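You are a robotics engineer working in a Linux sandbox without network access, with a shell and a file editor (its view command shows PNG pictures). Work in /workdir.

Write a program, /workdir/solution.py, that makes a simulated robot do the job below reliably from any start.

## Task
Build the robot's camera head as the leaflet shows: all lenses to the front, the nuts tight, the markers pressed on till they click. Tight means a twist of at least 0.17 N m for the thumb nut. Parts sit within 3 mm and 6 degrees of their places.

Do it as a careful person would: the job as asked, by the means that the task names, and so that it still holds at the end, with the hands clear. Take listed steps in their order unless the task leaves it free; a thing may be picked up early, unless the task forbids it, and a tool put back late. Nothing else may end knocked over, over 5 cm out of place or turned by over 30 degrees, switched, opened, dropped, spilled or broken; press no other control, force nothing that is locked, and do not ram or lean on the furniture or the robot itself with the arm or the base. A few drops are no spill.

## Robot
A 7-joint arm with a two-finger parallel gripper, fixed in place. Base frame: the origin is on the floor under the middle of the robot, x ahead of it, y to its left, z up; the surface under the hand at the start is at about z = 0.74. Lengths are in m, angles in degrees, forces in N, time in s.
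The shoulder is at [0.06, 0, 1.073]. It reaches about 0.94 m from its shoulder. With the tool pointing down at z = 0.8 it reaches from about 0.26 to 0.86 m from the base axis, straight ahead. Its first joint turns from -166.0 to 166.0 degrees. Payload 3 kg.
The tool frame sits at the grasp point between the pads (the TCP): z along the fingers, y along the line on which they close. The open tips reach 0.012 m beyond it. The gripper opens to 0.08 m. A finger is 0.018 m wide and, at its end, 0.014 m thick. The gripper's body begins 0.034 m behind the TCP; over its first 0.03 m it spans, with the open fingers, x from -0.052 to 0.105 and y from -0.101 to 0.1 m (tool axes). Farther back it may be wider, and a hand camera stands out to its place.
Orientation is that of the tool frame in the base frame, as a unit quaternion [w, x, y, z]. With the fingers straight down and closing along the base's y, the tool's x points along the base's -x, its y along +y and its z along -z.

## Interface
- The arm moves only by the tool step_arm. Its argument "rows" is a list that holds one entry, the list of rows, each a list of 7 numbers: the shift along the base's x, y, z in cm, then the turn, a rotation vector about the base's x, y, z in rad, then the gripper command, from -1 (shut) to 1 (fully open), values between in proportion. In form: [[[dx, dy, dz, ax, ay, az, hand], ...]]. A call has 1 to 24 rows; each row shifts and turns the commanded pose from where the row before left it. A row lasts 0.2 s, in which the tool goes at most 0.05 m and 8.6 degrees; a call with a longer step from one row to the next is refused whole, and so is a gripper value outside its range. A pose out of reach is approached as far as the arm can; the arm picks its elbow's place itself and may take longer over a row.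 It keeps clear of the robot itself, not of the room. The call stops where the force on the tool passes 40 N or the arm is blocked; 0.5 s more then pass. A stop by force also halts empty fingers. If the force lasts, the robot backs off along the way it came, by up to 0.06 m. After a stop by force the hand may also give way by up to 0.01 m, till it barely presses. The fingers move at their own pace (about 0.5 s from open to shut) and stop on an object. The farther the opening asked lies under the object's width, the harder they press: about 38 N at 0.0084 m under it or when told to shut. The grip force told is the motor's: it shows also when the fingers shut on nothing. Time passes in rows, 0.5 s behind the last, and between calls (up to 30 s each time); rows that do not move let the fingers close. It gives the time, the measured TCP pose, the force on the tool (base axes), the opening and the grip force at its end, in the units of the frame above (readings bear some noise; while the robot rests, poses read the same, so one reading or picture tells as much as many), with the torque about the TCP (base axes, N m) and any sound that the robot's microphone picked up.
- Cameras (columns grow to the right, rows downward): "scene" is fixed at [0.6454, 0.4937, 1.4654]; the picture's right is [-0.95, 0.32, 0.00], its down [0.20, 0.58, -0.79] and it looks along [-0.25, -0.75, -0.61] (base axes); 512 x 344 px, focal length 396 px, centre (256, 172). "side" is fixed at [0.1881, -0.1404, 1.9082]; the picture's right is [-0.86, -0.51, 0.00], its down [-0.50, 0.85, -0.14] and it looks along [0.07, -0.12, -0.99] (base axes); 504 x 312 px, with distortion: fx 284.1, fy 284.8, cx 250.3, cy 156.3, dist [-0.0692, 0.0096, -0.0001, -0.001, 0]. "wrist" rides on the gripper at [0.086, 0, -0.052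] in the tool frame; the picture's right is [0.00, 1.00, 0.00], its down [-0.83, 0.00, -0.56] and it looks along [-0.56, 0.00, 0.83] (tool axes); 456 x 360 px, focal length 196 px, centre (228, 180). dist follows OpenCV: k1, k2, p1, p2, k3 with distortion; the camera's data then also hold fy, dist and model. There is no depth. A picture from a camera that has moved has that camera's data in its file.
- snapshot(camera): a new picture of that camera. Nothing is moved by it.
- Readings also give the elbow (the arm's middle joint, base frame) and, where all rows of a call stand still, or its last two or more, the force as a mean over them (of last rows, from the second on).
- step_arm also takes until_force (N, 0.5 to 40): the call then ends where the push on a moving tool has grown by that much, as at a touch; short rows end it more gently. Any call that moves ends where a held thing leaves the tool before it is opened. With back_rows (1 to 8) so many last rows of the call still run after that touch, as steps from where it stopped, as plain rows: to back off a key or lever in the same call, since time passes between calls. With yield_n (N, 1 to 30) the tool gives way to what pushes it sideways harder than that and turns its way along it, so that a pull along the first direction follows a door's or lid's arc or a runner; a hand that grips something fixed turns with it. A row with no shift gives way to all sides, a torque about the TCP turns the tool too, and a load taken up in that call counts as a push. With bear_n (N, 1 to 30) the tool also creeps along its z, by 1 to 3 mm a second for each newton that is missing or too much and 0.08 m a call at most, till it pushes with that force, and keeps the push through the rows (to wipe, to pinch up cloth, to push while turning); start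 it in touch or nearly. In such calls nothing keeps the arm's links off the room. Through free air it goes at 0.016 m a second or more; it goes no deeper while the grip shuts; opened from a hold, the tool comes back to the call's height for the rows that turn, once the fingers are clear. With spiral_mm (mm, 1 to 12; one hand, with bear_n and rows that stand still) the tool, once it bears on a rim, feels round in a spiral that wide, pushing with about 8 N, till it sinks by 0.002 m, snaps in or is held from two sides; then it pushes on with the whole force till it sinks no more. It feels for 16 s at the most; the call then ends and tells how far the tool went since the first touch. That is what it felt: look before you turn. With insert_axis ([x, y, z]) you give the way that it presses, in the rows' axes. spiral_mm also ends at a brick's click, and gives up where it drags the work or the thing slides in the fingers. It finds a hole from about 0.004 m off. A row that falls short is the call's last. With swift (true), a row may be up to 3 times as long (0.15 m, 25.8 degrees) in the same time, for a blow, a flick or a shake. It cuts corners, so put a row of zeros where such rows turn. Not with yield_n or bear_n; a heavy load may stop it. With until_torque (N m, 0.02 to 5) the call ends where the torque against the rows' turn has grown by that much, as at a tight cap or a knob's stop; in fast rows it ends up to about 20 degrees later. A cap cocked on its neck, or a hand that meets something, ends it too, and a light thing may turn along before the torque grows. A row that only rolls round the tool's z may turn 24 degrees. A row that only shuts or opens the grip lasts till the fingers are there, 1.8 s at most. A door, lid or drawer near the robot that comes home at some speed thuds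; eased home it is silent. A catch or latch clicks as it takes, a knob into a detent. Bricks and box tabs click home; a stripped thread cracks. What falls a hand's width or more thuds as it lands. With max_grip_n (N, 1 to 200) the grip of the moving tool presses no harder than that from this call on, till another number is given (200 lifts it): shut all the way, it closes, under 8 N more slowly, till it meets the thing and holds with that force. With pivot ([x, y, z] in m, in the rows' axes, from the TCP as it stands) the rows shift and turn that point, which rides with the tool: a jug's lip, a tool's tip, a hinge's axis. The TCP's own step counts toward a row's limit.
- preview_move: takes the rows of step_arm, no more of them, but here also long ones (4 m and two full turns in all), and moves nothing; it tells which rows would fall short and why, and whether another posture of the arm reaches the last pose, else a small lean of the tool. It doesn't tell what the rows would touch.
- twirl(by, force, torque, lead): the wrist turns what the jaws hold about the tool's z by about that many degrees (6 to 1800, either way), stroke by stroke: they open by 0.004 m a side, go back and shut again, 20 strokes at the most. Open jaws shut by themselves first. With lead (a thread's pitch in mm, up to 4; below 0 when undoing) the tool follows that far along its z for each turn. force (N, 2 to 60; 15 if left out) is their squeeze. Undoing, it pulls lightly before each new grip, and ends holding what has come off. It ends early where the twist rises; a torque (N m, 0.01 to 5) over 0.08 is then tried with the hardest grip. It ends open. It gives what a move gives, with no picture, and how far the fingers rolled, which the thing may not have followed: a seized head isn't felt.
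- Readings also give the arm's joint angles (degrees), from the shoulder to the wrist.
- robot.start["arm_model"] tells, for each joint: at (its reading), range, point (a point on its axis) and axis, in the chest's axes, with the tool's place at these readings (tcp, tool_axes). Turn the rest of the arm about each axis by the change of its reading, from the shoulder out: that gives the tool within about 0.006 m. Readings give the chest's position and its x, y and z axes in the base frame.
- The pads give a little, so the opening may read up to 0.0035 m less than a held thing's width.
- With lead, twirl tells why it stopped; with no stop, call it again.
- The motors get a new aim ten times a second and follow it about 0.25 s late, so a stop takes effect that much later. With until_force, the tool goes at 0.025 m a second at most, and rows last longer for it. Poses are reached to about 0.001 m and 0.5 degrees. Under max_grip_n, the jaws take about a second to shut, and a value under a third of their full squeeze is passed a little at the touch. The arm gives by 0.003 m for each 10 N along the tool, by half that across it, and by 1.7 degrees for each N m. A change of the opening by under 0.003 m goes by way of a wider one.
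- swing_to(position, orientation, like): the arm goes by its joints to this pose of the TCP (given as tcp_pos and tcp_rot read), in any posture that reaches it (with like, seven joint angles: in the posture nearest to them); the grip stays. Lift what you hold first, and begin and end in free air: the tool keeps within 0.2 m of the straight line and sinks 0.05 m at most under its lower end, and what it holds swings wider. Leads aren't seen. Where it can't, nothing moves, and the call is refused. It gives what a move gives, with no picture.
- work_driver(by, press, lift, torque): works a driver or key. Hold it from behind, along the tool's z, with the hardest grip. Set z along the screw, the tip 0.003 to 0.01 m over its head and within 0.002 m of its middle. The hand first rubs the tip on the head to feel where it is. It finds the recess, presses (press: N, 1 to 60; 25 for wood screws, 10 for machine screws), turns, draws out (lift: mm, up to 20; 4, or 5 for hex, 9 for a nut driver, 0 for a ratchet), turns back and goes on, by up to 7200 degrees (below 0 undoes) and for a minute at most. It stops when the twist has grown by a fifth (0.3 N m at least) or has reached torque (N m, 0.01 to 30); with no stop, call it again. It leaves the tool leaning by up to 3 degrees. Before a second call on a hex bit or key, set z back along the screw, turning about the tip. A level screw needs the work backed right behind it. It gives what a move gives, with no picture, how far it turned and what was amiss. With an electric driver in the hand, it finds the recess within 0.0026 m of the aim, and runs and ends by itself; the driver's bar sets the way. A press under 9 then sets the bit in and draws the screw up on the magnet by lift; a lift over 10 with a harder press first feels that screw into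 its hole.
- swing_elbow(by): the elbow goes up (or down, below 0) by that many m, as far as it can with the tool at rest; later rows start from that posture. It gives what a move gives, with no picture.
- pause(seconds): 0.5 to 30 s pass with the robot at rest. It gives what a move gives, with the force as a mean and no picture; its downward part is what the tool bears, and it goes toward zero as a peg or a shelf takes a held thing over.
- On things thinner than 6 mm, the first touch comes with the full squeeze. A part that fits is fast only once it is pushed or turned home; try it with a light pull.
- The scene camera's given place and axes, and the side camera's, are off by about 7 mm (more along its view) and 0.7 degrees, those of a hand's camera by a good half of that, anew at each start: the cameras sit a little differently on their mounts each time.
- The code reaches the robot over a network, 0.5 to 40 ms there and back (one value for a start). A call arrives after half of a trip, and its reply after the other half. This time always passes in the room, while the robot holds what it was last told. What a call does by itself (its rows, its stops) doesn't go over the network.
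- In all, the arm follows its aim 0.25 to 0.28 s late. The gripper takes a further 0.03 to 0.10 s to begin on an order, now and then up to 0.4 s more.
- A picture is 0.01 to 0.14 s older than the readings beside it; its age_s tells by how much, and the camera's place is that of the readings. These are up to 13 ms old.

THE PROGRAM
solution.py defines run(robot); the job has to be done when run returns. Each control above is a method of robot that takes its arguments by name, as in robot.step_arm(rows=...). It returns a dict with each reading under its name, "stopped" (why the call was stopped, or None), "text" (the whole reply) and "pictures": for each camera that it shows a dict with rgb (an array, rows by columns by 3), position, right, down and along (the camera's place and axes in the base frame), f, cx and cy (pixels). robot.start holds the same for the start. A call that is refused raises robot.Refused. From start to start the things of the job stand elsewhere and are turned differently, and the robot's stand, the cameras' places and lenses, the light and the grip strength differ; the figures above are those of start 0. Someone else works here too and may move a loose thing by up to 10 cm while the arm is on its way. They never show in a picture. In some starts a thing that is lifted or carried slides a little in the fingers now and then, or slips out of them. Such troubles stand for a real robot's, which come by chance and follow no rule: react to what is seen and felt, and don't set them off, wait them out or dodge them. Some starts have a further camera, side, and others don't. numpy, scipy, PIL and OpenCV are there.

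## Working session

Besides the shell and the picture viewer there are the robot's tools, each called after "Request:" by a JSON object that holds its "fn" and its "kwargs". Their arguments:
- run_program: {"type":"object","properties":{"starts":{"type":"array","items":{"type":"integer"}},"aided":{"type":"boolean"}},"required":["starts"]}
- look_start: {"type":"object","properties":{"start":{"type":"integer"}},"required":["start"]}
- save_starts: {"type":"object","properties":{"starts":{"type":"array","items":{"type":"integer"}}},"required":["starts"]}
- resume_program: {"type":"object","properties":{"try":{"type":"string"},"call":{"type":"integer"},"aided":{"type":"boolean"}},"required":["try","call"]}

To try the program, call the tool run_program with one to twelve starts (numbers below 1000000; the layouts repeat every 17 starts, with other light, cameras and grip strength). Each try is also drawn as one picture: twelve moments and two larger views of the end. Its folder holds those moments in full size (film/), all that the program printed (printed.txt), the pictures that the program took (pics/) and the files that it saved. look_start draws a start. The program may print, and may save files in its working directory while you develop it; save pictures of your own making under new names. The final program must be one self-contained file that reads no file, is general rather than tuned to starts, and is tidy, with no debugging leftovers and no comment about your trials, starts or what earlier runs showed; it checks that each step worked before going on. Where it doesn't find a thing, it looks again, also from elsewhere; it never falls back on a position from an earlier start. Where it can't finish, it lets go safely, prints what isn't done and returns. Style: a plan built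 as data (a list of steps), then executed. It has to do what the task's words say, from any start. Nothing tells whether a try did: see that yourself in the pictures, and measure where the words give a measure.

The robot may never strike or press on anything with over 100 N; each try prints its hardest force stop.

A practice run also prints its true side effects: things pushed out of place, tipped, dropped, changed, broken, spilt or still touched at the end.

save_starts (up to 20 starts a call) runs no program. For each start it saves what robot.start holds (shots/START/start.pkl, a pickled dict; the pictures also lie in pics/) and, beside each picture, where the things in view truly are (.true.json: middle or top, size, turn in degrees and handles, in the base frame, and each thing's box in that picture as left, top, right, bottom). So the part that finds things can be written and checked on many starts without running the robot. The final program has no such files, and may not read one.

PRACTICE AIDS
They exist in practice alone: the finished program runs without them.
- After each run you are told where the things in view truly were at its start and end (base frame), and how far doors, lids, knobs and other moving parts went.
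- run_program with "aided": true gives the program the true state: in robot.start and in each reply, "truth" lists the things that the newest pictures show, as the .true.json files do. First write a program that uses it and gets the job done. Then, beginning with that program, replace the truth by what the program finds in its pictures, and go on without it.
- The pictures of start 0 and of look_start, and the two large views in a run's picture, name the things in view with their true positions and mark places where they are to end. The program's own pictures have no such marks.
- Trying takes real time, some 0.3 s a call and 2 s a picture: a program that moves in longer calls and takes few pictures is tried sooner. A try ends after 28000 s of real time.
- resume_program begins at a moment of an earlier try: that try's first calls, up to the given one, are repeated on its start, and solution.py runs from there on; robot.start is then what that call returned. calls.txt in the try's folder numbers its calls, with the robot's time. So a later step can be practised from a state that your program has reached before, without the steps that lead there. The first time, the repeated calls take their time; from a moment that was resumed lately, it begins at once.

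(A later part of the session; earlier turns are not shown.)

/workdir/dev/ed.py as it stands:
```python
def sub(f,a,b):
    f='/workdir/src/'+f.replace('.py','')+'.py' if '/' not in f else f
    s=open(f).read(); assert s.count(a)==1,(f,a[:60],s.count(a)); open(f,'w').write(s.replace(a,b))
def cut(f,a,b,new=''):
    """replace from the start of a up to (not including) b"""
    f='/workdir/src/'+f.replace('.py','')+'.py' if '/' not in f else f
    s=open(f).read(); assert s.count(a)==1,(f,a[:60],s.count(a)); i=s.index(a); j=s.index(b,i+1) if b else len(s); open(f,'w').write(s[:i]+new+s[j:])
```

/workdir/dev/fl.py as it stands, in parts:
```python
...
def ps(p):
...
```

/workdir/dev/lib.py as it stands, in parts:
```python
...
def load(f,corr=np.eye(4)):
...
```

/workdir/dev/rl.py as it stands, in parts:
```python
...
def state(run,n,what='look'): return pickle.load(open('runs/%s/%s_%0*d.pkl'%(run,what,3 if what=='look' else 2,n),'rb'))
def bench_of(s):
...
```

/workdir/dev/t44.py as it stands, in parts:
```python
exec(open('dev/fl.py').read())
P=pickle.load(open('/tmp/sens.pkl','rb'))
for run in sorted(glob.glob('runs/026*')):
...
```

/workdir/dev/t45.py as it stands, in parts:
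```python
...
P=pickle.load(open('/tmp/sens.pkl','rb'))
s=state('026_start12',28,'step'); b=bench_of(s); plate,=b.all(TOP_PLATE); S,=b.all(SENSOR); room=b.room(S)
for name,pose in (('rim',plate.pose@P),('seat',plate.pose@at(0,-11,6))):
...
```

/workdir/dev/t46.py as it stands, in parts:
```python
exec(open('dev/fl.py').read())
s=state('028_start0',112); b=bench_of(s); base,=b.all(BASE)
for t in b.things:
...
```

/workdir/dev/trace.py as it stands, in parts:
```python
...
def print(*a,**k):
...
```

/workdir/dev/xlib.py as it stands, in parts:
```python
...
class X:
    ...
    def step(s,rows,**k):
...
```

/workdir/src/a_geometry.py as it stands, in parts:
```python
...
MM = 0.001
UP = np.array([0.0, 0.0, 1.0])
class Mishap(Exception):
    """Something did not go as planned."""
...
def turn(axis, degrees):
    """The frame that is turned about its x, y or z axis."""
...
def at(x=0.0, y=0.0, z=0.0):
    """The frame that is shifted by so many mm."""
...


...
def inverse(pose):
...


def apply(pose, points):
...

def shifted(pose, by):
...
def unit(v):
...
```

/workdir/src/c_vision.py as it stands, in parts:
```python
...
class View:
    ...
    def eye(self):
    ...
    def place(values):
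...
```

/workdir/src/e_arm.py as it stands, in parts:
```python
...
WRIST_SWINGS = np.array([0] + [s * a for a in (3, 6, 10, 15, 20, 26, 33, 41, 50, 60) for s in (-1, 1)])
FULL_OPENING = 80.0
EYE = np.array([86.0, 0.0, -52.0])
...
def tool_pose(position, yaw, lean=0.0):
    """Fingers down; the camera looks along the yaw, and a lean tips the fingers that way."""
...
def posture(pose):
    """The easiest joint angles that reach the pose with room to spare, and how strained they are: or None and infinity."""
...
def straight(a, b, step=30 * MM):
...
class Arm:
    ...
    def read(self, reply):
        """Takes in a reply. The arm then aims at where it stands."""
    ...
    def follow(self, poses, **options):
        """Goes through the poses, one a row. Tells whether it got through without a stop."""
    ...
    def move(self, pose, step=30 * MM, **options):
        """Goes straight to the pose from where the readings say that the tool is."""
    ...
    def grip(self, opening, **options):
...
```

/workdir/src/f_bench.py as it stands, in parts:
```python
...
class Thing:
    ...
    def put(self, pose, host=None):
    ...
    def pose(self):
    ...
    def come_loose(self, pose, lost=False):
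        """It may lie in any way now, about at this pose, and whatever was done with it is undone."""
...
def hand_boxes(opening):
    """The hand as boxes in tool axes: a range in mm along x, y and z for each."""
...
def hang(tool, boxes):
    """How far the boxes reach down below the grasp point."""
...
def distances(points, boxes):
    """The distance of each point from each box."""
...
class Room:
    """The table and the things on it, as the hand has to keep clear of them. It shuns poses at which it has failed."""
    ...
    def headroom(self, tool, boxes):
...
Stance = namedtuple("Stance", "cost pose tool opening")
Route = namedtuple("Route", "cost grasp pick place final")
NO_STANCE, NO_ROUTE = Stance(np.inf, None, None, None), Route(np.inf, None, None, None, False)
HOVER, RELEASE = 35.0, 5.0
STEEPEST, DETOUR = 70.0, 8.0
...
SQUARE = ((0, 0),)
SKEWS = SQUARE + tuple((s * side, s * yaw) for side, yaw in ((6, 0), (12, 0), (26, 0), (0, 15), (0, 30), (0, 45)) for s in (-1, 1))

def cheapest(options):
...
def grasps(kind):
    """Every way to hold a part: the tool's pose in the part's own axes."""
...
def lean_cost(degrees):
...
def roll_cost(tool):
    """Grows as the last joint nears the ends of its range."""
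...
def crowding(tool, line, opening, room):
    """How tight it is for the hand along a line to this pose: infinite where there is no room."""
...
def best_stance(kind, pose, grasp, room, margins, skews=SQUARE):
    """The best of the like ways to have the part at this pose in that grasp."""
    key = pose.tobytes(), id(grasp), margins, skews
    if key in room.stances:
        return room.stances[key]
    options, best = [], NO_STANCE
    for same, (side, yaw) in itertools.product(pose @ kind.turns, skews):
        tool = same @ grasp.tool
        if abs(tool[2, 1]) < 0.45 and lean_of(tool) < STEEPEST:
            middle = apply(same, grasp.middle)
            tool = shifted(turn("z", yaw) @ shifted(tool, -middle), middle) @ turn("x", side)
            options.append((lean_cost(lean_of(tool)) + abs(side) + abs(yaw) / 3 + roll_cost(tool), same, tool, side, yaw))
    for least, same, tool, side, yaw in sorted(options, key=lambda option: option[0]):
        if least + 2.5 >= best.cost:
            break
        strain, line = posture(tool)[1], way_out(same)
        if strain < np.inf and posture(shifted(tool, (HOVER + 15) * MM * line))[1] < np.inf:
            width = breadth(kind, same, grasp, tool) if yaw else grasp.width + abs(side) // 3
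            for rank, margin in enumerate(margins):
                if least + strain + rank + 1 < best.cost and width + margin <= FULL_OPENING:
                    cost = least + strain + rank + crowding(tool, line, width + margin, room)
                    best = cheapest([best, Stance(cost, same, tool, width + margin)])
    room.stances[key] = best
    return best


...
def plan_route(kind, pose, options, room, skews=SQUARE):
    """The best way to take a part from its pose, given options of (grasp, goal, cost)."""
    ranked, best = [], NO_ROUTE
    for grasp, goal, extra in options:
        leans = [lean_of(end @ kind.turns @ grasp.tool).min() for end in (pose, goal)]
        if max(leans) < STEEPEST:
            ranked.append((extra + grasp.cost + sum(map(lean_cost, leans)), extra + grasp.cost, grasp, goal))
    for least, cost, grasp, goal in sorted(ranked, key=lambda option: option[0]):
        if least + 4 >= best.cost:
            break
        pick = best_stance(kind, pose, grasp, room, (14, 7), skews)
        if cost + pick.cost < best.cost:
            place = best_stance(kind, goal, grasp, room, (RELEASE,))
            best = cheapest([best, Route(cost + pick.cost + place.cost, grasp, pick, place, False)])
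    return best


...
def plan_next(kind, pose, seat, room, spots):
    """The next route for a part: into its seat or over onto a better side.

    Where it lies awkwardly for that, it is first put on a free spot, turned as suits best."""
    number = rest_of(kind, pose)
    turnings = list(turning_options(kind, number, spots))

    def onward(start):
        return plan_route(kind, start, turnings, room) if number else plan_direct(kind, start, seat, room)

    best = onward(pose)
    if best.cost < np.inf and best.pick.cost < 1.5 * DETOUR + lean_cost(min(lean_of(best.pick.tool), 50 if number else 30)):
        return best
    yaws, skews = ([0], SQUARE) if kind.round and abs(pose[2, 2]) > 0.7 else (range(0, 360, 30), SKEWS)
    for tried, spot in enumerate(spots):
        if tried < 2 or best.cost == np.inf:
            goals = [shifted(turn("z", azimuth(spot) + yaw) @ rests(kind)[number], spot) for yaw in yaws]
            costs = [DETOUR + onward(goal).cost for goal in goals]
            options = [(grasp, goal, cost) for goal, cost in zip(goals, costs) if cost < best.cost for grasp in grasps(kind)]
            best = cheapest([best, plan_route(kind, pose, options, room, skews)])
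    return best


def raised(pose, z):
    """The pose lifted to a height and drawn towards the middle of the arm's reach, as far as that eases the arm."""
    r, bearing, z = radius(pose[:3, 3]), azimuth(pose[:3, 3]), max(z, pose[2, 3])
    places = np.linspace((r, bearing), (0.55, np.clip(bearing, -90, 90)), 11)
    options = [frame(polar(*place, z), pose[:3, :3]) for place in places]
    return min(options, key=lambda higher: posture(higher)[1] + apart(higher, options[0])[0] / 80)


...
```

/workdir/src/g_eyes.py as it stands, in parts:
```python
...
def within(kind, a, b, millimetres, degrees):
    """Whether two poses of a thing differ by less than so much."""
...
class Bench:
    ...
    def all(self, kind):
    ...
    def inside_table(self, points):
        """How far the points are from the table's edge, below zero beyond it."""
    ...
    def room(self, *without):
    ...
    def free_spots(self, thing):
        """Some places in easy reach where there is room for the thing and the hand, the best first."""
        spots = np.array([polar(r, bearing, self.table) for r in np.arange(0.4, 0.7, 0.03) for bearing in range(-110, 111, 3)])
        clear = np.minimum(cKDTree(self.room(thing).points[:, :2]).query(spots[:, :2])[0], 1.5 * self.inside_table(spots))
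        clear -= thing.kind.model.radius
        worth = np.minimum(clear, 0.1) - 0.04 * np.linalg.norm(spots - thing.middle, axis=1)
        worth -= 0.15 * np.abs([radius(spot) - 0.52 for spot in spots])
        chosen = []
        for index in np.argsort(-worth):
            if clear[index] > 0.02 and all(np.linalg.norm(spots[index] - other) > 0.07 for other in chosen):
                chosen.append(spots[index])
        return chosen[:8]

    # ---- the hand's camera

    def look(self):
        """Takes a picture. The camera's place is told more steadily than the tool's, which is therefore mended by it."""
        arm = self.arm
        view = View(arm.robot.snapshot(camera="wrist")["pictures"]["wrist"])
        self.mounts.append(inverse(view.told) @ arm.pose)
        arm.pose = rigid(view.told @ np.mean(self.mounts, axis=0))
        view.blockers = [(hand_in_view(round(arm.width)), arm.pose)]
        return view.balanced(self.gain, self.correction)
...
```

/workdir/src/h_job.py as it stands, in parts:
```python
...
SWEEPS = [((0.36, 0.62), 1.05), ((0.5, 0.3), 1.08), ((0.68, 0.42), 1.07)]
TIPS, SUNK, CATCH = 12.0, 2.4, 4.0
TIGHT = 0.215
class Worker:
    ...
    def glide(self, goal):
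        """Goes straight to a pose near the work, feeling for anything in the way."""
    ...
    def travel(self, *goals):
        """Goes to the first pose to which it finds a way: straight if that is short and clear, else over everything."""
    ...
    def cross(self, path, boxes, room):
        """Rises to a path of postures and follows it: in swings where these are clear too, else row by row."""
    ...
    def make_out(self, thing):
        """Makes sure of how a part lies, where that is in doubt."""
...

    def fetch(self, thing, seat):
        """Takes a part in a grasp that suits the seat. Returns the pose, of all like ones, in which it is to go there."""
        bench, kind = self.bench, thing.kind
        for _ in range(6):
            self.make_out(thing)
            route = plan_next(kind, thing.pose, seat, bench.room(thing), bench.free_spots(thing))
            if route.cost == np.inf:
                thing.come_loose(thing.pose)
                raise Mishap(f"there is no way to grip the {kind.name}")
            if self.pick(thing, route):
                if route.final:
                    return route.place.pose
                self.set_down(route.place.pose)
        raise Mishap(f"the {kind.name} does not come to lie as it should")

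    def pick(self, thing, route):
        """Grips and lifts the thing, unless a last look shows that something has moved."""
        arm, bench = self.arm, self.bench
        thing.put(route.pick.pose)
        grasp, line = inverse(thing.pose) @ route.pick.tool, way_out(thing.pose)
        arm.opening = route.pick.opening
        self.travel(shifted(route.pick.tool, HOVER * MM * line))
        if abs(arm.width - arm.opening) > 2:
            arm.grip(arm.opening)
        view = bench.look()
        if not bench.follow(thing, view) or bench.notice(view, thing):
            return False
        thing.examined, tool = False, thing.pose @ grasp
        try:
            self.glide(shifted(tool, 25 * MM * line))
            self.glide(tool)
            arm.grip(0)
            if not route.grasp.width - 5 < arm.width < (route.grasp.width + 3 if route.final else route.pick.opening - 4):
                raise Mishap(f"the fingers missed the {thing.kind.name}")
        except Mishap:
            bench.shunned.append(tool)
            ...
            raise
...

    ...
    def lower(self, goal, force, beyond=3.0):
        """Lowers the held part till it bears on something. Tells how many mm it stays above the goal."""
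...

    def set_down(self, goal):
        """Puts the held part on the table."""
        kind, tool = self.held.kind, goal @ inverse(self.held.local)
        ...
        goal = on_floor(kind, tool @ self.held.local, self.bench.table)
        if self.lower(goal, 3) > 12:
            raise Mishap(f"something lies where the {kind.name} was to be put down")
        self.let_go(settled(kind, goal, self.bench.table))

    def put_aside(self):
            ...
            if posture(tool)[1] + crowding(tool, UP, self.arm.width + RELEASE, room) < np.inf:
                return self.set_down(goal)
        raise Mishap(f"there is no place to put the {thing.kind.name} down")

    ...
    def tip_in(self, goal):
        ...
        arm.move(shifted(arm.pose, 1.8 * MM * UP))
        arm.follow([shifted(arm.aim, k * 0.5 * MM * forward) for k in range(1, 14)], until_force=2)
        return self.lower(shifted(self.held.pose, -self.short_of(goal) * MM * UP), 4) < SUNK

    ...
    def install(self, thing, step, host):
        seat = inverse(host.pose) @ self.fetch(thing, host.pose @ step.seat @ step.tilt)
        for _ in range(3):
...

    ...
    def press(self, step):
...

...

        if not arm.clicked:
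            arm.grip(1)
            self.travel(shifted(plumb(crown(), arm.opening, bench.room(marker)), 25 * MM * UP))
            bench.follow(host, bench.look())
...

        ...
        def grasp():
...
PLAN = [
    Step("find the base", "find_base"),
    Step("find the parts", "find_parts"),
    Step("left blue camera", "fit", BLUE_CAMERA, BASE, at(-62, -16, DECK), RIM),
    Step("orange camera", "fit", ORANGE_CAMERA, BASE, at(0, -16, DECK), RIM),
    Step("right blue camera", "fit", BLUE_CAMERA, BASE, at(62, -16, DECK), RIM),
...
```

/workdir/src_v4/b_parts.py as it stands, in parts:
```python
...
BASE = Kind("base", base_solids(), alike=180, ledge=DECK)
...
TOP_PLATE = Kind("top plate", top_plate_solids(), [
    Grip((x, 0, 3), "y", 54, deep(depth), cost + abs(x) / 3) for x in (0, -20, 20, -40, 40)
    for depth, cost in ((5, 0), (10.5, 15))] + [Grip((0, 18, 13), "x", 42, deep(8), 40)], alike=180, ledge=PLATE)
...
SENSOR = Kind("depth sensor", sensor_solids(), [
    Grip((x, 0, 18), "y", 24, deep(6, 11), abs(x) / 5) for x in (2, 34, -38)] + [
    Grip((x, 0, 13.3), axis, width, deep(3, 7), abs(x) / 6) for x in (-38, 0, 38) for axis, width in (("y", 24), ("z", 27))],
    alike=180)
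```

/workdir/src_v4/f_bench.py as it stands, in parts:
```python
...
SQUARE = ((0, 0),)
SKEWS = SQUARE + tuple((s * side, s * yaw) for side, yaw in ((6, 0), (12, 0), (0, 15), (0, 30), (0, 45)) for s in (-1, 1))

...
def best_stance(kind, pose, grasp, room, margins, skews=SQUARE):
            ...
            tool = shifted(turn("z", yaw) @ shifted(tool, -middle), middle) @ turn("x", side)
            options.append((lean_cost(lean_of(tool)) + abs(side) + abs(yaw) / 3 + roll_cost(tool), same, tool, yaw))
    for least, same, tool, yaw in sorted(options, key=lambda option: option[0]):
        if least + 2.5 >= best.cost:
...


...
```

View /workdir/v/a.png

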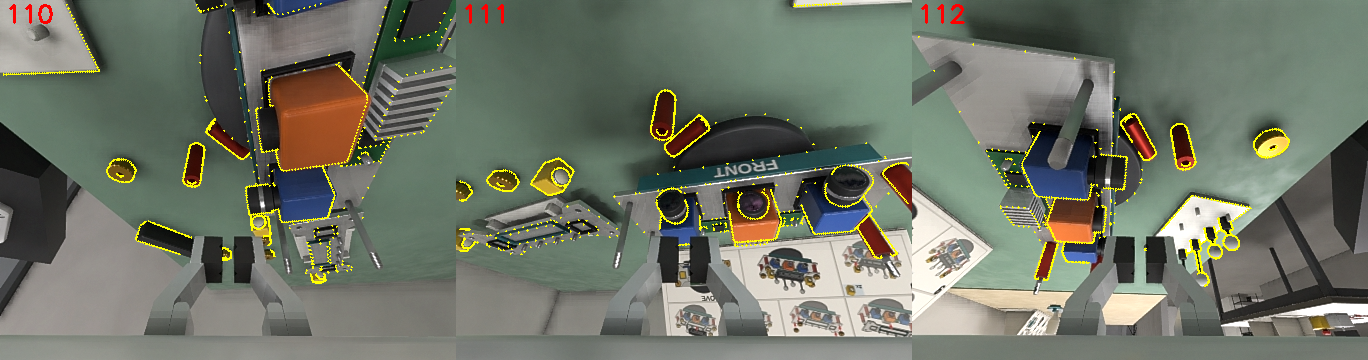

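```bash
cd /workdir && python - <<'E'
exec(open('dev/ed.py').read())
sub('f_bench','''((6, 0), (12, 0), (26, 0), (0, 15)''','''((6, 0), (12, 0), (0, 15)''')
sub('f_bench','''same, tool, side, yaw))
    for least, same, tool, side, yaw in sorted''','''same, tool, yaw))
    for least, same, tool, yaw in sorted''')
sub('f_bench','''if yaw else grasp.width + abs(side) // 3
''','''if yaw else grasp.width
''')
sub('f_bench','''        pick = best_stance(kind, pose, grasp, room, (14, 7), skews)''','''        pick = best_stance(kind, pose, grasp, room, MARGINS, skews)''')
sub('f_bench','''HOVER, RELEASE = 35.0, 5.0''','''HOVER, TIPS, RELEASE, MARGINS = 35.0, 12.0, 5.0, (14, 7)''')
sub('h_job','''TIPS, SUNK, CATCH = 12.0, 2.4, 4.0''','''SUNK, CATCH = 2.4, 4.0''')
sub('f_bench','''    for tried, spot in enumerate(spots):
''','''    if all(best_stance(kind, pose, grasp, room, MARGINS, skews).cost == np.inf for grasp in grasps(kind)):
        return NO_ROUTE
    for tried, spot in enumerate(spots):
''')
sub('f_bench','''def raised(pose, z):''','''def plan_push(kind, pose, shifts, room):
    """The best way to give a part one of the shifts with shut fingers, the first shifts being liked most."""
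    part, middle, best = Room([apply(pose, kind.skin)], -1.0), apply(pose, kind.body), NO_PUSH
    level = max(middle[2] - 6 * MM, part.points[:, 2].min() + 2.5 * MM)
    for (rank, shift), lean, aside, yaw in itertools.product(enumerate(shifts), (0, 20, 40), (0, -7, 7), range(0, 360, 45)):
        way, cost = unit(shift), 4 * rank + lean_cost(lean) + abs(aside) / 3 + yaw % 90 / 15
        if cost < best.cost:
            tool = tool_pose(middle + aside * MM * np.cross(UP, way), np.degrees(np.arctan2(way[1], way[0])) + yaw, lean)
            start = shifted(tool, -TIPS * MM * tool[:3, 2])
            start[2, 3] = level + hang(tool, hand_boxes(SHUT))
            while crowding(start, UP, SHUT, part) > 8:
                start = shifted(start, -2 * MM * way)
            line = straight(start, shifted(start, shift + 5 * MM * way), 12 * MM)
            cost += roll_cost(start) + max(posture(pose)[1] + crowding(pose, UP, SHUT, room) for pose in [start, *line])
            best = cheapest([best, Push(cost, start, line[-1])])
    return best


def raised(pose, z):''')
sub('f_bench','''NO_STANCE, NO_ROUTE = Stance(np.inf, None, None, None), Route(np.inf, None, None, None, False)''','''Push = namedtuple("Push", "cost start end")
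NO_STANCE, NO_ROUTE, NO_PUSH = Stance(np.inf, None, None, None), Route(np.inf, None, None, None, False), Push(np.inf, None, None)''')
sub('e_arm','''FULL_OPENING = 80.0''','''FULL_OPENING, SHUT = 80.0, 1.0''')
sub('h_job','''            arm.grip(1)
''','''            arm.grip(SHUT)
''')
sub('g_eyes','''        clear = np.minimum(cKDTree(self.room(thing).points[:, :2]).query(spots[:, :2])[0], 1.5 * self.inside_table(spots))
''','''        used = np.vstack([self.room(thing).points, *(pose[:3, 3] for pose in self.shunned)])
        clear = np.minimum(cKDTree(used[:, :2]).query(spots[:, :2])[0], 1.5 * self.inside_table(spots))
''')
sub('g_eyes','''    # ---- the hand's camera
''','''    def free_shifts(self, thing):
        """Short shifts that keep the thing on the table, those first that take it farthest from all else."""
        skin, others = apply(thing.pose, thing.kind.skin), self.room(thing).points
        others = cKDTree(others[others[:, 2] > skin[:, 2].min() + 2 * MM])
        shifts = [30 * MM * turn("z", bearing)[:3, 0] for bearing in range(0, 360, 15)]
        return sorted((shift for shift in shifts if self.inside_table(thing.middle + shift) > 0.03),
                      key=lambda shift: -sum(others.query(skin + share * shift)[0].min() for share in (0.2, 0.5, 1)))

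    # ---- the hand's camera
''')
cut('h_job','''    def fetch(self, thing, seat):''','''    def pick(self''','''    def fetch(self, thing, seat, tilt):
        """Takes a part in a grasp that suits the seat. Returns the pose, of all like ones, in which it is to go there."""
        bench, kind = self.bench, thing.kind
        for _ in range(6):
            self.make_out(thing)
            route = plan_next(kind, thing.pose, seat @ tilt, bench.room(thing), bench.free_spots(thing))
            if route.cost == np.inf:
                self.nudge(thing, seat)
                raise Mishap(f"there was no way to grip the {kind.name}")
            if self.pick(thing, route):
                if route.final:
                    return route.place.pose
                self.set_down(route.place.pose)
        raise Mishap(f"the {kind.name} does not come to lie as it should")

    def nudge(self, thing, seat):
        """Pushes a part with the fingertips: into its seat if it is nearly there, else to where there is more room."""
        arm, bench, kind = self.arm, self.bench, thing.kind
        thing.come_loose(thing.pose)
        home = [(apply(seat, kind.body) - apply(thing.pose, kind.body)) * [1, 1, 0]] * within(kind, thing.pose, seat, 10, 20)
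        for shifts in (home, bench.free_shifts(thing)):
            cost, start, end = plan_push(kind, thing.pose, shifts, bench.room(thing))
            if cost < np.inf:
                way = unit((end - start)[:3, 3])
                arm.grip(SHUT)
                self.travel(shifted(start, HOVER * MM * UP))
                bench.shunned.append(start)
                self.glide(start)
                arm.move(end, 2 * MM, until_force=5)
                arm.move(shifted(arm.pose, -4 * MM * way))
                thing.come_loose(shifted(thing.pose, (arm.pose - start)[:3, 3]))
                return arm.move(shifted(arm.pose, HOVER * MM * UP), 6 * MM)

''')
sub('h_job','''self.fetch(thing, host.pose @ step.seat @ step.tilt)''','''self.fetch(thing, host.pose @ step.seat, step.tilt)''')
sub('h_job','''    def set_down(self, goal):
        """Puts the held part on the table."""''','''    def set_down(self, goal, anyhow=False):
        """Puts the held part on the table, or if need be on whatever it meets there."""''')
sub('h_job','''        if self.lower(goal, 3) > 12:
''','''        if self.lower(goal, 3) > 12 and not anyhow:
            self.bench.shunned.append(tool)
''')
sub('h_job','''                return self.set_down(goal)
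''','''                self.set_down(goal, anyhow=True)
                return thing.come_loose(thing.pose)
''')
sub('h_job','''        arm.follow([shifted(arm.aim, k * 0.5 * MM * forward) for k in range(1, 14)], until_force=2)
        return self.lower(''','''        missed = arm.follow([shifted(arm.aim, k * 0.5 * MM * forward) for k in range(1, 18)], until_force=2)
        return not missed and self.lower(''')
E
cat > dev/t47.py <<'E'
exec(open('dev/fl.py').read())
P=pickle.load(open('/tmp/sens.pkl','rb'))
def tryit(b,t,seat,tilt=np.eye(4)):
    t0=time.process_time(); r=plan_next(t.kind,t.pose,seat@tilt,b.room(t),b.free_spots(t)); t1=time.process_time(); kind=t.kind
    home=[(apply(seat, kind.body) - apply(t.pose, kind.body)) * [1, 1, 0]] * within(kind, t.pose, seat, 10, 20)
    for sh in (home,b.free_shifts(t)):
        p=plan_push(kind,t.pose,sh,b.room(t))
        if p.cost<np.inf: break
    print('route %.0f %.0fs'%(r.cost,t1-t0),'push %.0f %.1fs'%(p.cost,time.process_time()-t1),sh is home,p.cost<np.inf and (ps(inverse(seat)@p.start),((inverse(seat)@p.end-inverse(seat)@p.start)[:3,3]*1e3).round(1)),flush=True); return p
for R in ('026_start12','026_start4','026_start9'):
    b=bench_of(state(R,28,'step')); plate,=b.all(TOP_PLATE); S,=b.all(SENSOR)
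    for Q in (P,at(-4,-11,8.6)@turn('y',2.6)):
        S.come_loose(plate.pose@Q); tryit(b,S,plate.pose@PLAN[28].seat,PLAN[28].tilt)
b=bench_of(state('028_start0',112)); base,=b.all(BASE); t=[t for t in b.things if t.tumbled][0]
for k in range(3):
    p=tryit(b,t,base.pose@PLAN[8].seat)
    d=(p.end-p.start)[:3,3]; t.put(shifted(t.pose,d-4*MM*unit(d))); print(apply(inverse(base.pose),t.middle)*1e3)
E
python dev/t47.py
```

```text
route inf 15s push 17 1.8s True ('[64.8 -4.0 43.2|180.0 40.0 -3.5]', array([-8.2,  0.5,  0. ]))
route inf 14s push 27 2.0s True ('[-65.1 -7.0 43.4|-180.0 40.0 -180.0]', array([8.4, 0. , 0. ]))
route inf 13s push 24 2.0s True ('[76.6 -12.5 43.2|-180.0 40.0 -93.5]', array([-8.2,  0.5,  0. ]))
route inf 12s push 21 1.9s True ('[-65.1 -7.0 43.4|-180.0 40.0 180.0]', array([ 8.4, -0. ,  0. ]))
route inf 11s push 14 1.5s True ('[76.6 -12.5 43.2|-180.0 40.0 -93.5]', array([-8.2,  0.5,  0. ]))
route inf 10s push 17 1.3s True ('[-75.4 -14.7 43.4|180.0 40.0 -90.0]', array([8.4, 0. , 0. ]))
route inf 36s push inf 30.9s False FalseTraceback (most recent call last):
  File "/workdir/dev/t47.py", line 17, in <module>
    d=(p.end-p.start)[:3,3]; t.put(shifted(t.pose,d-4*MM*unit(d))); print(apply(inverse(base.pose),t.middle)*1e3)
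       ~~~~~^~~~~~~~
TypeError: unsupported operand type(s) for -: 'NoneType' and 'NoneType'
```

```bash
cd /workdir && python - <<'E'
exec(open('dev/ed.py').read())
sub('f_bench','''(0, 20, 40), (0, -7, 7), range(0, 360, 45)):''','''(0, -20, 20, -40), (0, -7, 7), range(0, 360, 45)):''')
sub('f_bench','''            start[2, 3] = level + hang(tool, hand_boxes(SHUT))
''','''            start[2, 3] = level + hang(tool, fingertips)
''')
sub('f_bench','''    level = max(middle[2] - 6 * MM, part.points[:, 2].min() + 2.5 * MM)
''','''    level, fingertips = max(middle[2] - 6 * MM, part.points[:, 2].min() + 2.5 * MM), hand_boxes(SHUT)[:2]
''')
E
sed -i 's/r=plan_next(t.kind,t.pose,seat@tilt,b.room(t),b.free_spots(t)); t1/r=plan_next(t.kind,t.pose,seat@tilt,b.room(t),b.free_spots(t)) if t.kind is not SENSOR else NO_ROUTE; t1/' dev/t47.py; timeout 550 python dev/t47.py
```

```text
route inf 0s push 20 14.9s False ('[71.9 -30.0 24.1|180.0 -20.0 75.0]', array([-33.8,   9. ,   0. ]))
route inf 0s push 24 18.5s False ('[-72.0 -29.9 24.2|180.0 -20.0 105.0]', array([33.8,  9.1,  0. ]))
route inf 0s push 17 3.0s True ('[78.2 -19.6 24.7|180.0 -40.0 86.5]', array([-8.2,  0.5,  0. ]))
route inf 0s push 30 22.8s False ('[-63.2 -27.2 24.9|180.0 -40.0 64.7]', array([33. , 11.8,  0. ]))
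route inf 0s push 15 2.7s True ('[78.2 -19.6 24.7|-180.0 -40.0 86.5]', array([-8.2,  0.5,  0. ]))
route inf 0s push 14 13.5s False ('[-73.0 -26.2 24.9|180.0 -40.0 104.7]', array([33.9,  8.9,  0. ]))
route inf 47s push inf 51.0s False FalseTraceback (most recent call last):
  File "/workdir/dev/t47.py", line 17, in <module>
    d=(p.end-p.start)[:3,3]; t.put(shifted(t.pose,d-4*MM*unit(d))); print(apply(inverse(base.pose),t.middle)*1e3)
       ~~~~~^~~~~~~~
TypeError: unsupported operand type(s) for -: 'NoneType' and 'NoneType'
```

```bash
cd /workdir && cat > dev/t48.py <<'E'
exec(open('dev/fl.py').read())
P=pickle.load(open('/tmp/sens.pkl','rb'))
def dbg(b,t,shift,ref,combos):
    kind,pose,room=t.kind,t.pose,b.room(t)
    part, middle = Room([apply(pose, kind.skin)], -1.0), apply(pose, kind.body)
    level, fingertips = max(middle[2] - 6 * MM, part.points[:, 2].min() + 2.5 * MM), hand_boxes(SHUT)[:2]
    for lean,aside,yaw in combos:
        way=unit(shift)
        tool = tool_pose(middle + aside * MM * np.cross(UP, way), np.degrees(np.arctan2(way[1], way[0])) + yaw, lean)
        start = shifted(tool, -TIPS * MM * tool[:3, 2]); start[2, 3] = level + hang(tool, fingertips)
        while crowding(start, UP, SHUT, part) > 8: start = shifted(start, -2 * MM * way)
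        end=shifted(start, shift + 5 * MM * way); o=[]
        for p in (start,end):
            D=distances(apply(inverse(p),room.points)/MM,hand_boxes(SHUT)); i,j=np.unravel_index(D.argmin(),D.shape)
            o.append('post %.0f crowd %.0f head %.1f gap %.1f box %d at %s'%(posture(p)[1],crowding(p,UP,SHUT,room),room.headroom(p,hand_boxes(SHUT)),D.min(),j,(apply(inverse(ref),room.points[i])*1e3).round()))
        print(lean,aside,yaw,(apply(inverse(ref),start[:3,3])*1e3).round(),' | '.join(o))
b=bench_of(state('026_start12',28,'step')); plate,=b.all(TOP_PLATE); S,=b.all(SENSOR); S.come_loose(plate.pose@P); seat=plate.pose@PLAN[28].seat
dbg(b,S,(apply(seat,SENSOR.body)-apply(S.pose,SENSOR.body))*[1,1,0],seat,[(l,0,y) for l in (0,20,-20,-40) for y in (90,270)])
b=bench_of(state('028_start0',112)); base,=b.all(BASE); t=[t for t in b.things if t.tumbled][0]
print([(x.kind.name,(apply(inverse(base.pose),x.middle)*1e3).round()) for x in b.things if np.linalg.norm(x.middle-t.middle)<.12])
for s in (1,-1):
    dbg(b,t,s*t.pose[:3,2]*[1,1,0]*.03,base.pose,[(l,7*s*k,y) for l in (20,-20,-40) for y in (90,270) for k in (1,-1)])
E
timeout 500 python dev/t48.py
```

```text
0 0 90 [81. -5. 22.] post 0 crowd inf head 103.7 gap 0.0 box 10 at [18. 20. 61.] | post 0 crowd inf head 103.7 gap 0.0 box 10 at [18. 20. 61.]
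0 0 270 [81. -5. 22.] post 0 crowd inf head 103.7 gap 0.0 box 10 at [18. 20. 61.] | post 0 crowd inf head 103.7 gap 0.0 box 10 at [18. 20. 61.]
20 0 90 [81. -1. 24.] post 0 crowd inf head 103.7 gap 0.0 box 10 at [19. 38. 61.] | post 0 crowd inf head 103.7 gap 0.0 box 10 at [19. 38. 61.]
20 0 270 [81. -9. 24.] post 0 crowd inf head 103.7 gap 0.0 box 1 at [73.  2. 16.] | post 0 crowd inf head 103.7 gap 0.0 box 0 at [75. -3. 16.]
-20 0 90 [81. -9. 24.] post 0 crowd inf head 103.7 gap 0.0 box 0 at [73.  2. 16.] | post 0 crowd inf head 103.7 gap 0.0 box 1 at [75. -3. 16.]
-20 0 270 [81. -1. 24.] post 0 crowd inf head 103.7 gap 0.0 box 10 at [19. 38. 61.] | post 0 crowd inf head 103.7 gap 0.0 box 10 at [19. 38. 61.]
-40 0 90 [ 81. -13.  25.] post inf crowd inf head 103.7 gap 0.0 box 1 at [ 96. -17.  15.] | post inf crowd inf head 103.7 gap 0.0 box 1 at [75. -3. 19.]
-40 0 270 [82.  3. 25.] post 0 crowd inf head 103.7 gap 0.0 box 10 at [19. 38. 61.] | post 0 crowd inf head 103.7 gap 0.0 box 10 at [19. 38. 61.]
[('base', array([ 0.,  0., 51.])), ('spacer', array([ 47., -66.,   7.])), ('thumb nut', array([  59., -184.,    8.])), ('spacer', array([  55., -101.,   21.])), ('orange camera', array([  0., -20.,  63.])), ('blue camera', array([ 62., -27.,  62.])), ('circuit board', array([ 0., 28., 57.]))]
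20 7 90 [ 10. -86.  16.] post inf crowd inf head 1.7 gap 0.0 box 0 at [ 10. -73.   9.] | post inf crowd inf head 1.7 gap 0.0 box 1 at [ 24. -70.   6.]
20 -7 90 [ 18. -98.  16.] post inf crowd inf head 1.7 gap 0.0 box 10 at [  62. -104.   42.] | post inf crowd inf head 1.7 gap 0.0 box 10 at [106. -35.  55.]
20 7 270 [  6. -79.  16.] post 0 crowd inf head 1.7 gap 0.0 box 14 at [-110.  -35.   97.] | post 0 crowd inf head 1.7 gap 0.0 box 13 at [-47.  31.  40.]
20 -7 270 [ 14. -91.  16.] post 0 crowd inf head 1.7 gap 0.0 box 14 at [-110.  -35.   97.] | post 0 crowd inf head 1.7 gap 0.0 box 13 at [-39.  19.  40.]
-20 7 90 [  6. -79.  16.] post 0 crowd inf head 1.7 gap 0.0 box 14 at [-110.  -35.   97.] | post 0 crowd inf head 1.7 gap 0.0 box 12 at [-28. -26.  46.]
-20 -7 90 [ 14. -91.  16.] post 0 crowd inf head 1.7 gap 0.0 box 14 at [-110.  -35.   97.] | post 0 crowd inf head 1.7 gap 0.0 box 12 at [-21. -36.  46.]
-20 7 270 [ 10. -86.  16.] post inf crowd inf head 1.7 gap 0.0 box 1 at [ 10. -73.   9.] | post inf crowd inf head 1.7 gap 0.0 box 0 at [ 24. -70.   6.]
-20 -7 270 [ 18. -98.  16.] post inf crowd inf head 1.7 gap 0.0 box 10 at [  62. -104.   42.] | post inf crowd inf head 1.7 gap 0.0 box 10 at [106. -35.  55.]
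-40 7 90 [  6. -75.  17.] post 0 crowd inf head 1.7 gap 0.0 box 14 at [-120.    7.   46.] | post 0 crowd inf head 1.7 gap 0.0 box 14 at [-120.   10.   46.]
-40 -7 90 [ 12. -88.  17.] post 0 crowd inf head 1.7 gap 0.0 box 14 at [-120.   -8.   46.] | post 0 crowd inf head 1.7 gap 0.0 box 14 at [-117.    1.   46.]
-40 7 270 [ 12. -89.  17.] post inf crowd inf head 1.7 gap 0.0 box 1 at [ 13. -72.  13.] | post inf crowd inf head 1.7 gap 0.0 box 0 at [ 24. -70.  11.]
-40 -7 270 [  22. -100.   17.] post inf crowd inf head 1.7 gap 0.0 box 10 at [  62. -104.   42.] | post inf crowd inf head 1.7 gap 0.0 box 8 at [  62. -104.   31.]
20 -7 90 [ 77. -34.  16.] post 1 crowd inf head 1.7 gap 0.0 box 10 at [ -6. -48.  46.] | post 0 crowd inf head 1.7 gap 0.0 box 13 at [-36.  40.  46.]
20 7 90 [ 84. -46.  16.] post 1 crowd inf head 1.7 gap 0.0 box 13 at [ 3. 45. 40.] | post 1 crowd inf head 1.7 gap 0.0 box 13 at [-28.  28.  40.]
20 -7 270 [ 81. -41.  16.] post inf crowd inf head 1.7 gap 0.0 box 5 at [ 62. -47.  29.] | post inf crowd inf head 1.7 gap 0.0 box 3 at [ 35. -65.  15.]
20 7 270 [ 89. -52.  16.] post inf crowd inf head 1.7 gap 0.0 box 4 at [ 89. -47.  29.] | post inf crowd inf head 1.7 gap 0.0 box 10 at [106. -35.  55.]
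-20 -7 90 [ 81. -41.  16.] post inf crowd inf head 1.7 gap 0.0 box 4 at [ 62. -47.  29.] | post inf crowd inf head 1.7 gap 0.0 box 2 at [ 35. -65.  15.]
-20 7 90 [ 89. -52.  16.] post inf crowd inf head 1.7 gap 0.0 box 5 at [ 89. -47.  29.] | post inf crowd inf head 1.7 gap 0.0 box 10 at [106. -35.  55.]
-20 -7 270 [ 77. -34.  16.] post 0 crowd inf head 1.7 gap 0.0 box 10 at [ -6. -48.  46.] | post 0 crowd inf head 1.7 gap 0.0 box 12 at [-17. -17.  46.]
-20 7 270 [ 84. -46.  16.] post 0 crowd inf head 1.7 gap 0.0 box 12 at [19. -7. 49.] | post 0 crowd inf head 1.7 gap 0.0 box 12 at [ -8. -29.  46.]
-40 -7 90 [ 83. -44.  17.] post inf crowd inf head 1.7 gap 0.0 box 4 at [ 74. -47.  29.] | post inf crowd inf head 1.7 gap 0.0 box 0 at [ 36. -64.   9.]
-40 7 90 [ 89. -57.  17.] post inf crowd inf head 1.7 gap 0.0 box 10 at [  62. -104.   42.] | post inf crowd inf head 1.7 gap 0.0 box 8 at [  63. -100.   28.]
-40 -7 270 [ 73. -32.  17.] post 1 crowd inf head 1.7 gap 0.0 box 14 at [-86.  40.  46.] | post 0 crowd inf head 1.7 gap 0.0 box 14 at [-114.   19.   46.]
-40 7 270 [ 82. -43.  17.] post 1 crowd inf head 1.7 gap 0.0 box 14 at [-75.  28.  46.] | post 0 crowd inf head 1.7 gap 0.0 box 14 at [-110.   29.   66.]
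```

```bash
cd /workdir && sed -n 76,215p src/a_geometry.py && grep -n "def plan_push" -A18 src/f_bench.py
```

```text
def unit(v):
    return v / np.maximum(np.linalg.norm(v, axis=-1, keepdims=True), 1e-12)


def angle_between(a, b):
    return np.degrees(np.arccos(np.clip(unit(a) @ unit(b), -1, 1)))


def distance_to_line(point, a, b):
    """The distance from the point to the stretch between a and b."""
    share = np.clip((point - a) @ (b - a) / ((b - a) @ (b - a)), 0, 1)
    return np.linalg.norm(a + share * (b - a) - point)


def heading(pose):
    return np.degrees(np.arctan2(pose[1, 0], pose[0, 0]))


def wrap(degrees):
    return (degrees + 180) % 360 - 180


# ---------------------------------------------------------------- shapes

Solid = namedtuple("Solid", "points paint traced")


def box(x, y, z, paint, bevel=0.0, traced=True):
    """A box over the given ranges in mm, its edges rounded by the bevel."""
    low, high = np.array([x, y, z], float).T
    signs = np.array(list(itertools.product((-1, 1), repeat=3)))
    core = (low + high) / 2 + signs * ((high - low) / 2 - bevel)
    outward = unit(np.array(list(itertools.product((0, 1), repeat=3))[1:], float))
    points = core[:, None] + bevel * signs[:, None] * outward
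    return Solid(np.unique(points.reshape(-1, 3), axis=0) * MM, paint, traced)


def lathe(profile, paint, where=np.eye(4), sides=20, traced=True):
    """A solid of revolution from (radius, height) pairs in mm."""
    a = np.arange(sides) * 2 * np.pi / sides
    mean = 2 / (1 + np.cos(np.pi / sides))
    points = [(mean * r * np.cos(t), mean * r * np.sin(t), z) for r, z in profile for t in a]
    return Solid(apply(where, np.array(points) * MM), paint, traced)


def rod(radius, z, paint, where=np.eye(4), sides=20, traced=True):
    return lathe([(radius, z[0]), (radius, z[1])], paint, where, sides, traced)


def ball(radius, z, paint, where=np.eye(4)):
    a = np.radians(np.arange(-81, 82, 18))
    return lathe(list(zip(1.006 * radius * np.cos(a), z + 1.006 * radius * np.sin(a))), paint, where)


def prism(outline, z, paint, traced=True):
    return Solid(np.array([(x, y, h) for x, y in outline for h in z]) * MM, paint, traced)


def moved(solids, pose):
    return [solid._replace(points=apply(pose, solid.points)) for solid in solids]


def skin(solids, pitch):
    """Points all over the solids, about a pitch apart."""
    patches = []
    for solid in solids:
        for a, b, c in solid.points[ConvexHull(solid.points).simplices]:
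            n = int(np.ceil(np.linalg.norm([a - b, b - c, c - a], axis=1).max() / pitch))
            i, j = np.triu_indices(n + 1)
            patches.append(a + np.outer(j, b - a) / n + np.outer(i, c - b) / n)
    points = np.vstack([solid.points for solid in solids] + patches)
    return points[np.unique((points / pitch).round(), axis=0, return_index=True)[1]]


class Model:
    """A thing made of painted convex solids."""

    def __init__(self, solids, spacing=1.5 * MM):
        self.solids = solids
        planes, self.first, edges = [], [], []
        for index, solid in enumerate(solids):
            hull = ConvexHull(solid.points)
            self.first.append(sum(map(len, planes)))
            planes.append(np.unique(hull.equations.round(7) + 0.0, axis=0))
            if solid.traced:
                edges += self._edges(hull, index, spacing)
        self.planes = np.vstack(planes)
        self.paints = np.array([PAINT[s.paint] for s in solids])
        self.corners = np.vstack([s.points for s in solids])
        self.middle = (self.corners.min(0) + self.corners.max(0)) / 2
        self.radius = np.linalg.norm(self.corners - self.middle, axis=1).max()
        self.edges = np.array(edges).reshape(-1, 14)

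    @staticmethod
    def _edges(hull, index, spacing):
        """Rows of point, direction, the normals of both faces, length and solid."""
        rows = []
        for face, (corners, neighbours) in enumerate(zip(hull.simplices, hull.neighbors)):
            for k, other in enumerate(neighbours):
                n, m = hull.equations[face, :3], hull.equations[other, :3]
                if other > face and n @ m < 0.99999:
                    a, b = hull.points[np.delete(corners, k)]
                    length = np.linalg.norm(b - a)
                    count = max(1, round(length / spacing))
                    rows += [(*(a + (b - a) * (i + 0.5) / count), *((b - a) / length), *n, *m,
                              length / count, index) for i in range(count)]
        return rows

    def cast(self, origin, rays):
        """How far each ray runs till it meets the model, and the solid that it meets."""
        reach, which = np.full(len(rays), np.inf), np.zeros(len(rays), int)
        offset = self.middle - origin
        near = np.flatnonzero(offset @ offset - (rays @ offset) ** 2 < self.radius ** 2)
        if len(near):
            slope = (self.planes[:, :3] @ rays[near].T).astype(np.float32)
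            slope[slope == 0] = 1e-12
            run = (-(self.planes[:, :3] @ origin + self.planes[:, 3])).astype(np.float32)[:, None] / slope
            enter = np.maximum.reduceat(np.where(slope < 0, run, -np.inf), self.first)
            leave = np.minimum.reduceat(np.where(slope > 0, run, np.inf), self.first)
            enter[(enter > leave) | (enter < 0)] = np.inf
            reach[near], which[near] = enter.min(0), enter.argmin(0)
        return reach, which

    def contains(self, points, depth):
        """Which of the points lie at least so deep in a solid."""
        outside = self.planes[:, :3] @ points.T + self.planes[:, 3:]
        return (np.maximum.reduceat(outside, self.first) < -depth).any(0)

    def outline(self, eye):
        """The edge samples that bound a solid as seen from the eye, with the way out of it."""
        sight = eye - self.edges[:, :3]
        a, b = (sight * self.edges[:, 6:9]).sum(1), (sight * self.edges[:, 9:12]).sum(1)
        rows = self.edges[a * b < 0]
        outward = unit(np.cross(rows[:, 3:6], eye - rows[:, :3]))
        outward *= np.sign((outward * (rows[:, 6:9] + rows[:, 9:12])).sum(1))[:, None]
        return rows[:, :3], rows[:, 3:6], outward, rows[:, 12], rows[:, 13].astype(int)
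333:def plan_push(kind, pose, shifts, room):
334-    """The best way to give a part one of the shifts with shut fingers, the first shifts being liked most."""
335-    part, middle, best = Room([apply(pose, kind.skin)], -1.0), apply(pose, kind.body), NO_PUSH
336-    level, fingertips = max(middle[2] - 6 * MM, part.points[:, 2].min() + 2.5 * MM), hand_boxes(SHUT)[:2]
337-    for (rank, shift), lean, aside, yaw in itertools.product(enumerate(shifts), (0, -20, 20, -40), (0, -7, 7), range(0, 360, 45)):
338-        way, cost = unit(shift), 4 * rank + lean_cost(lean) + abs(aside) / 3 + yaw % 90 / 15
339-        if cost < best.cost:
340-            tool = tool_pose(middle + aside * MM * np.cross(UP, way), np.degrees(np.arctan2(way[1], way[0])) + yaw, lean)
341-            start = shifted(tool, -TIPS * MM * tool[:3, 2])
342-            start[2, 3] = level + hang(tool, fingertips)
343-            while crowding(start, UP, SHUT, part) > 8:
344-                start = shifted(start, -2 * MM * way)
345-            line = straight(start, shifted(start, shift + 5 * MM * way), 12 * MM)
346-            cost += roll_cost(start) + max(posture(pose)[1] + crowding(pose, UP, SHUT, room) for pose in [start, *line])
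347-            best = cheapest([best, Push(cost, start, line[-1])])
348-    return best
349-
350-
351-def raised(pose, z):
```

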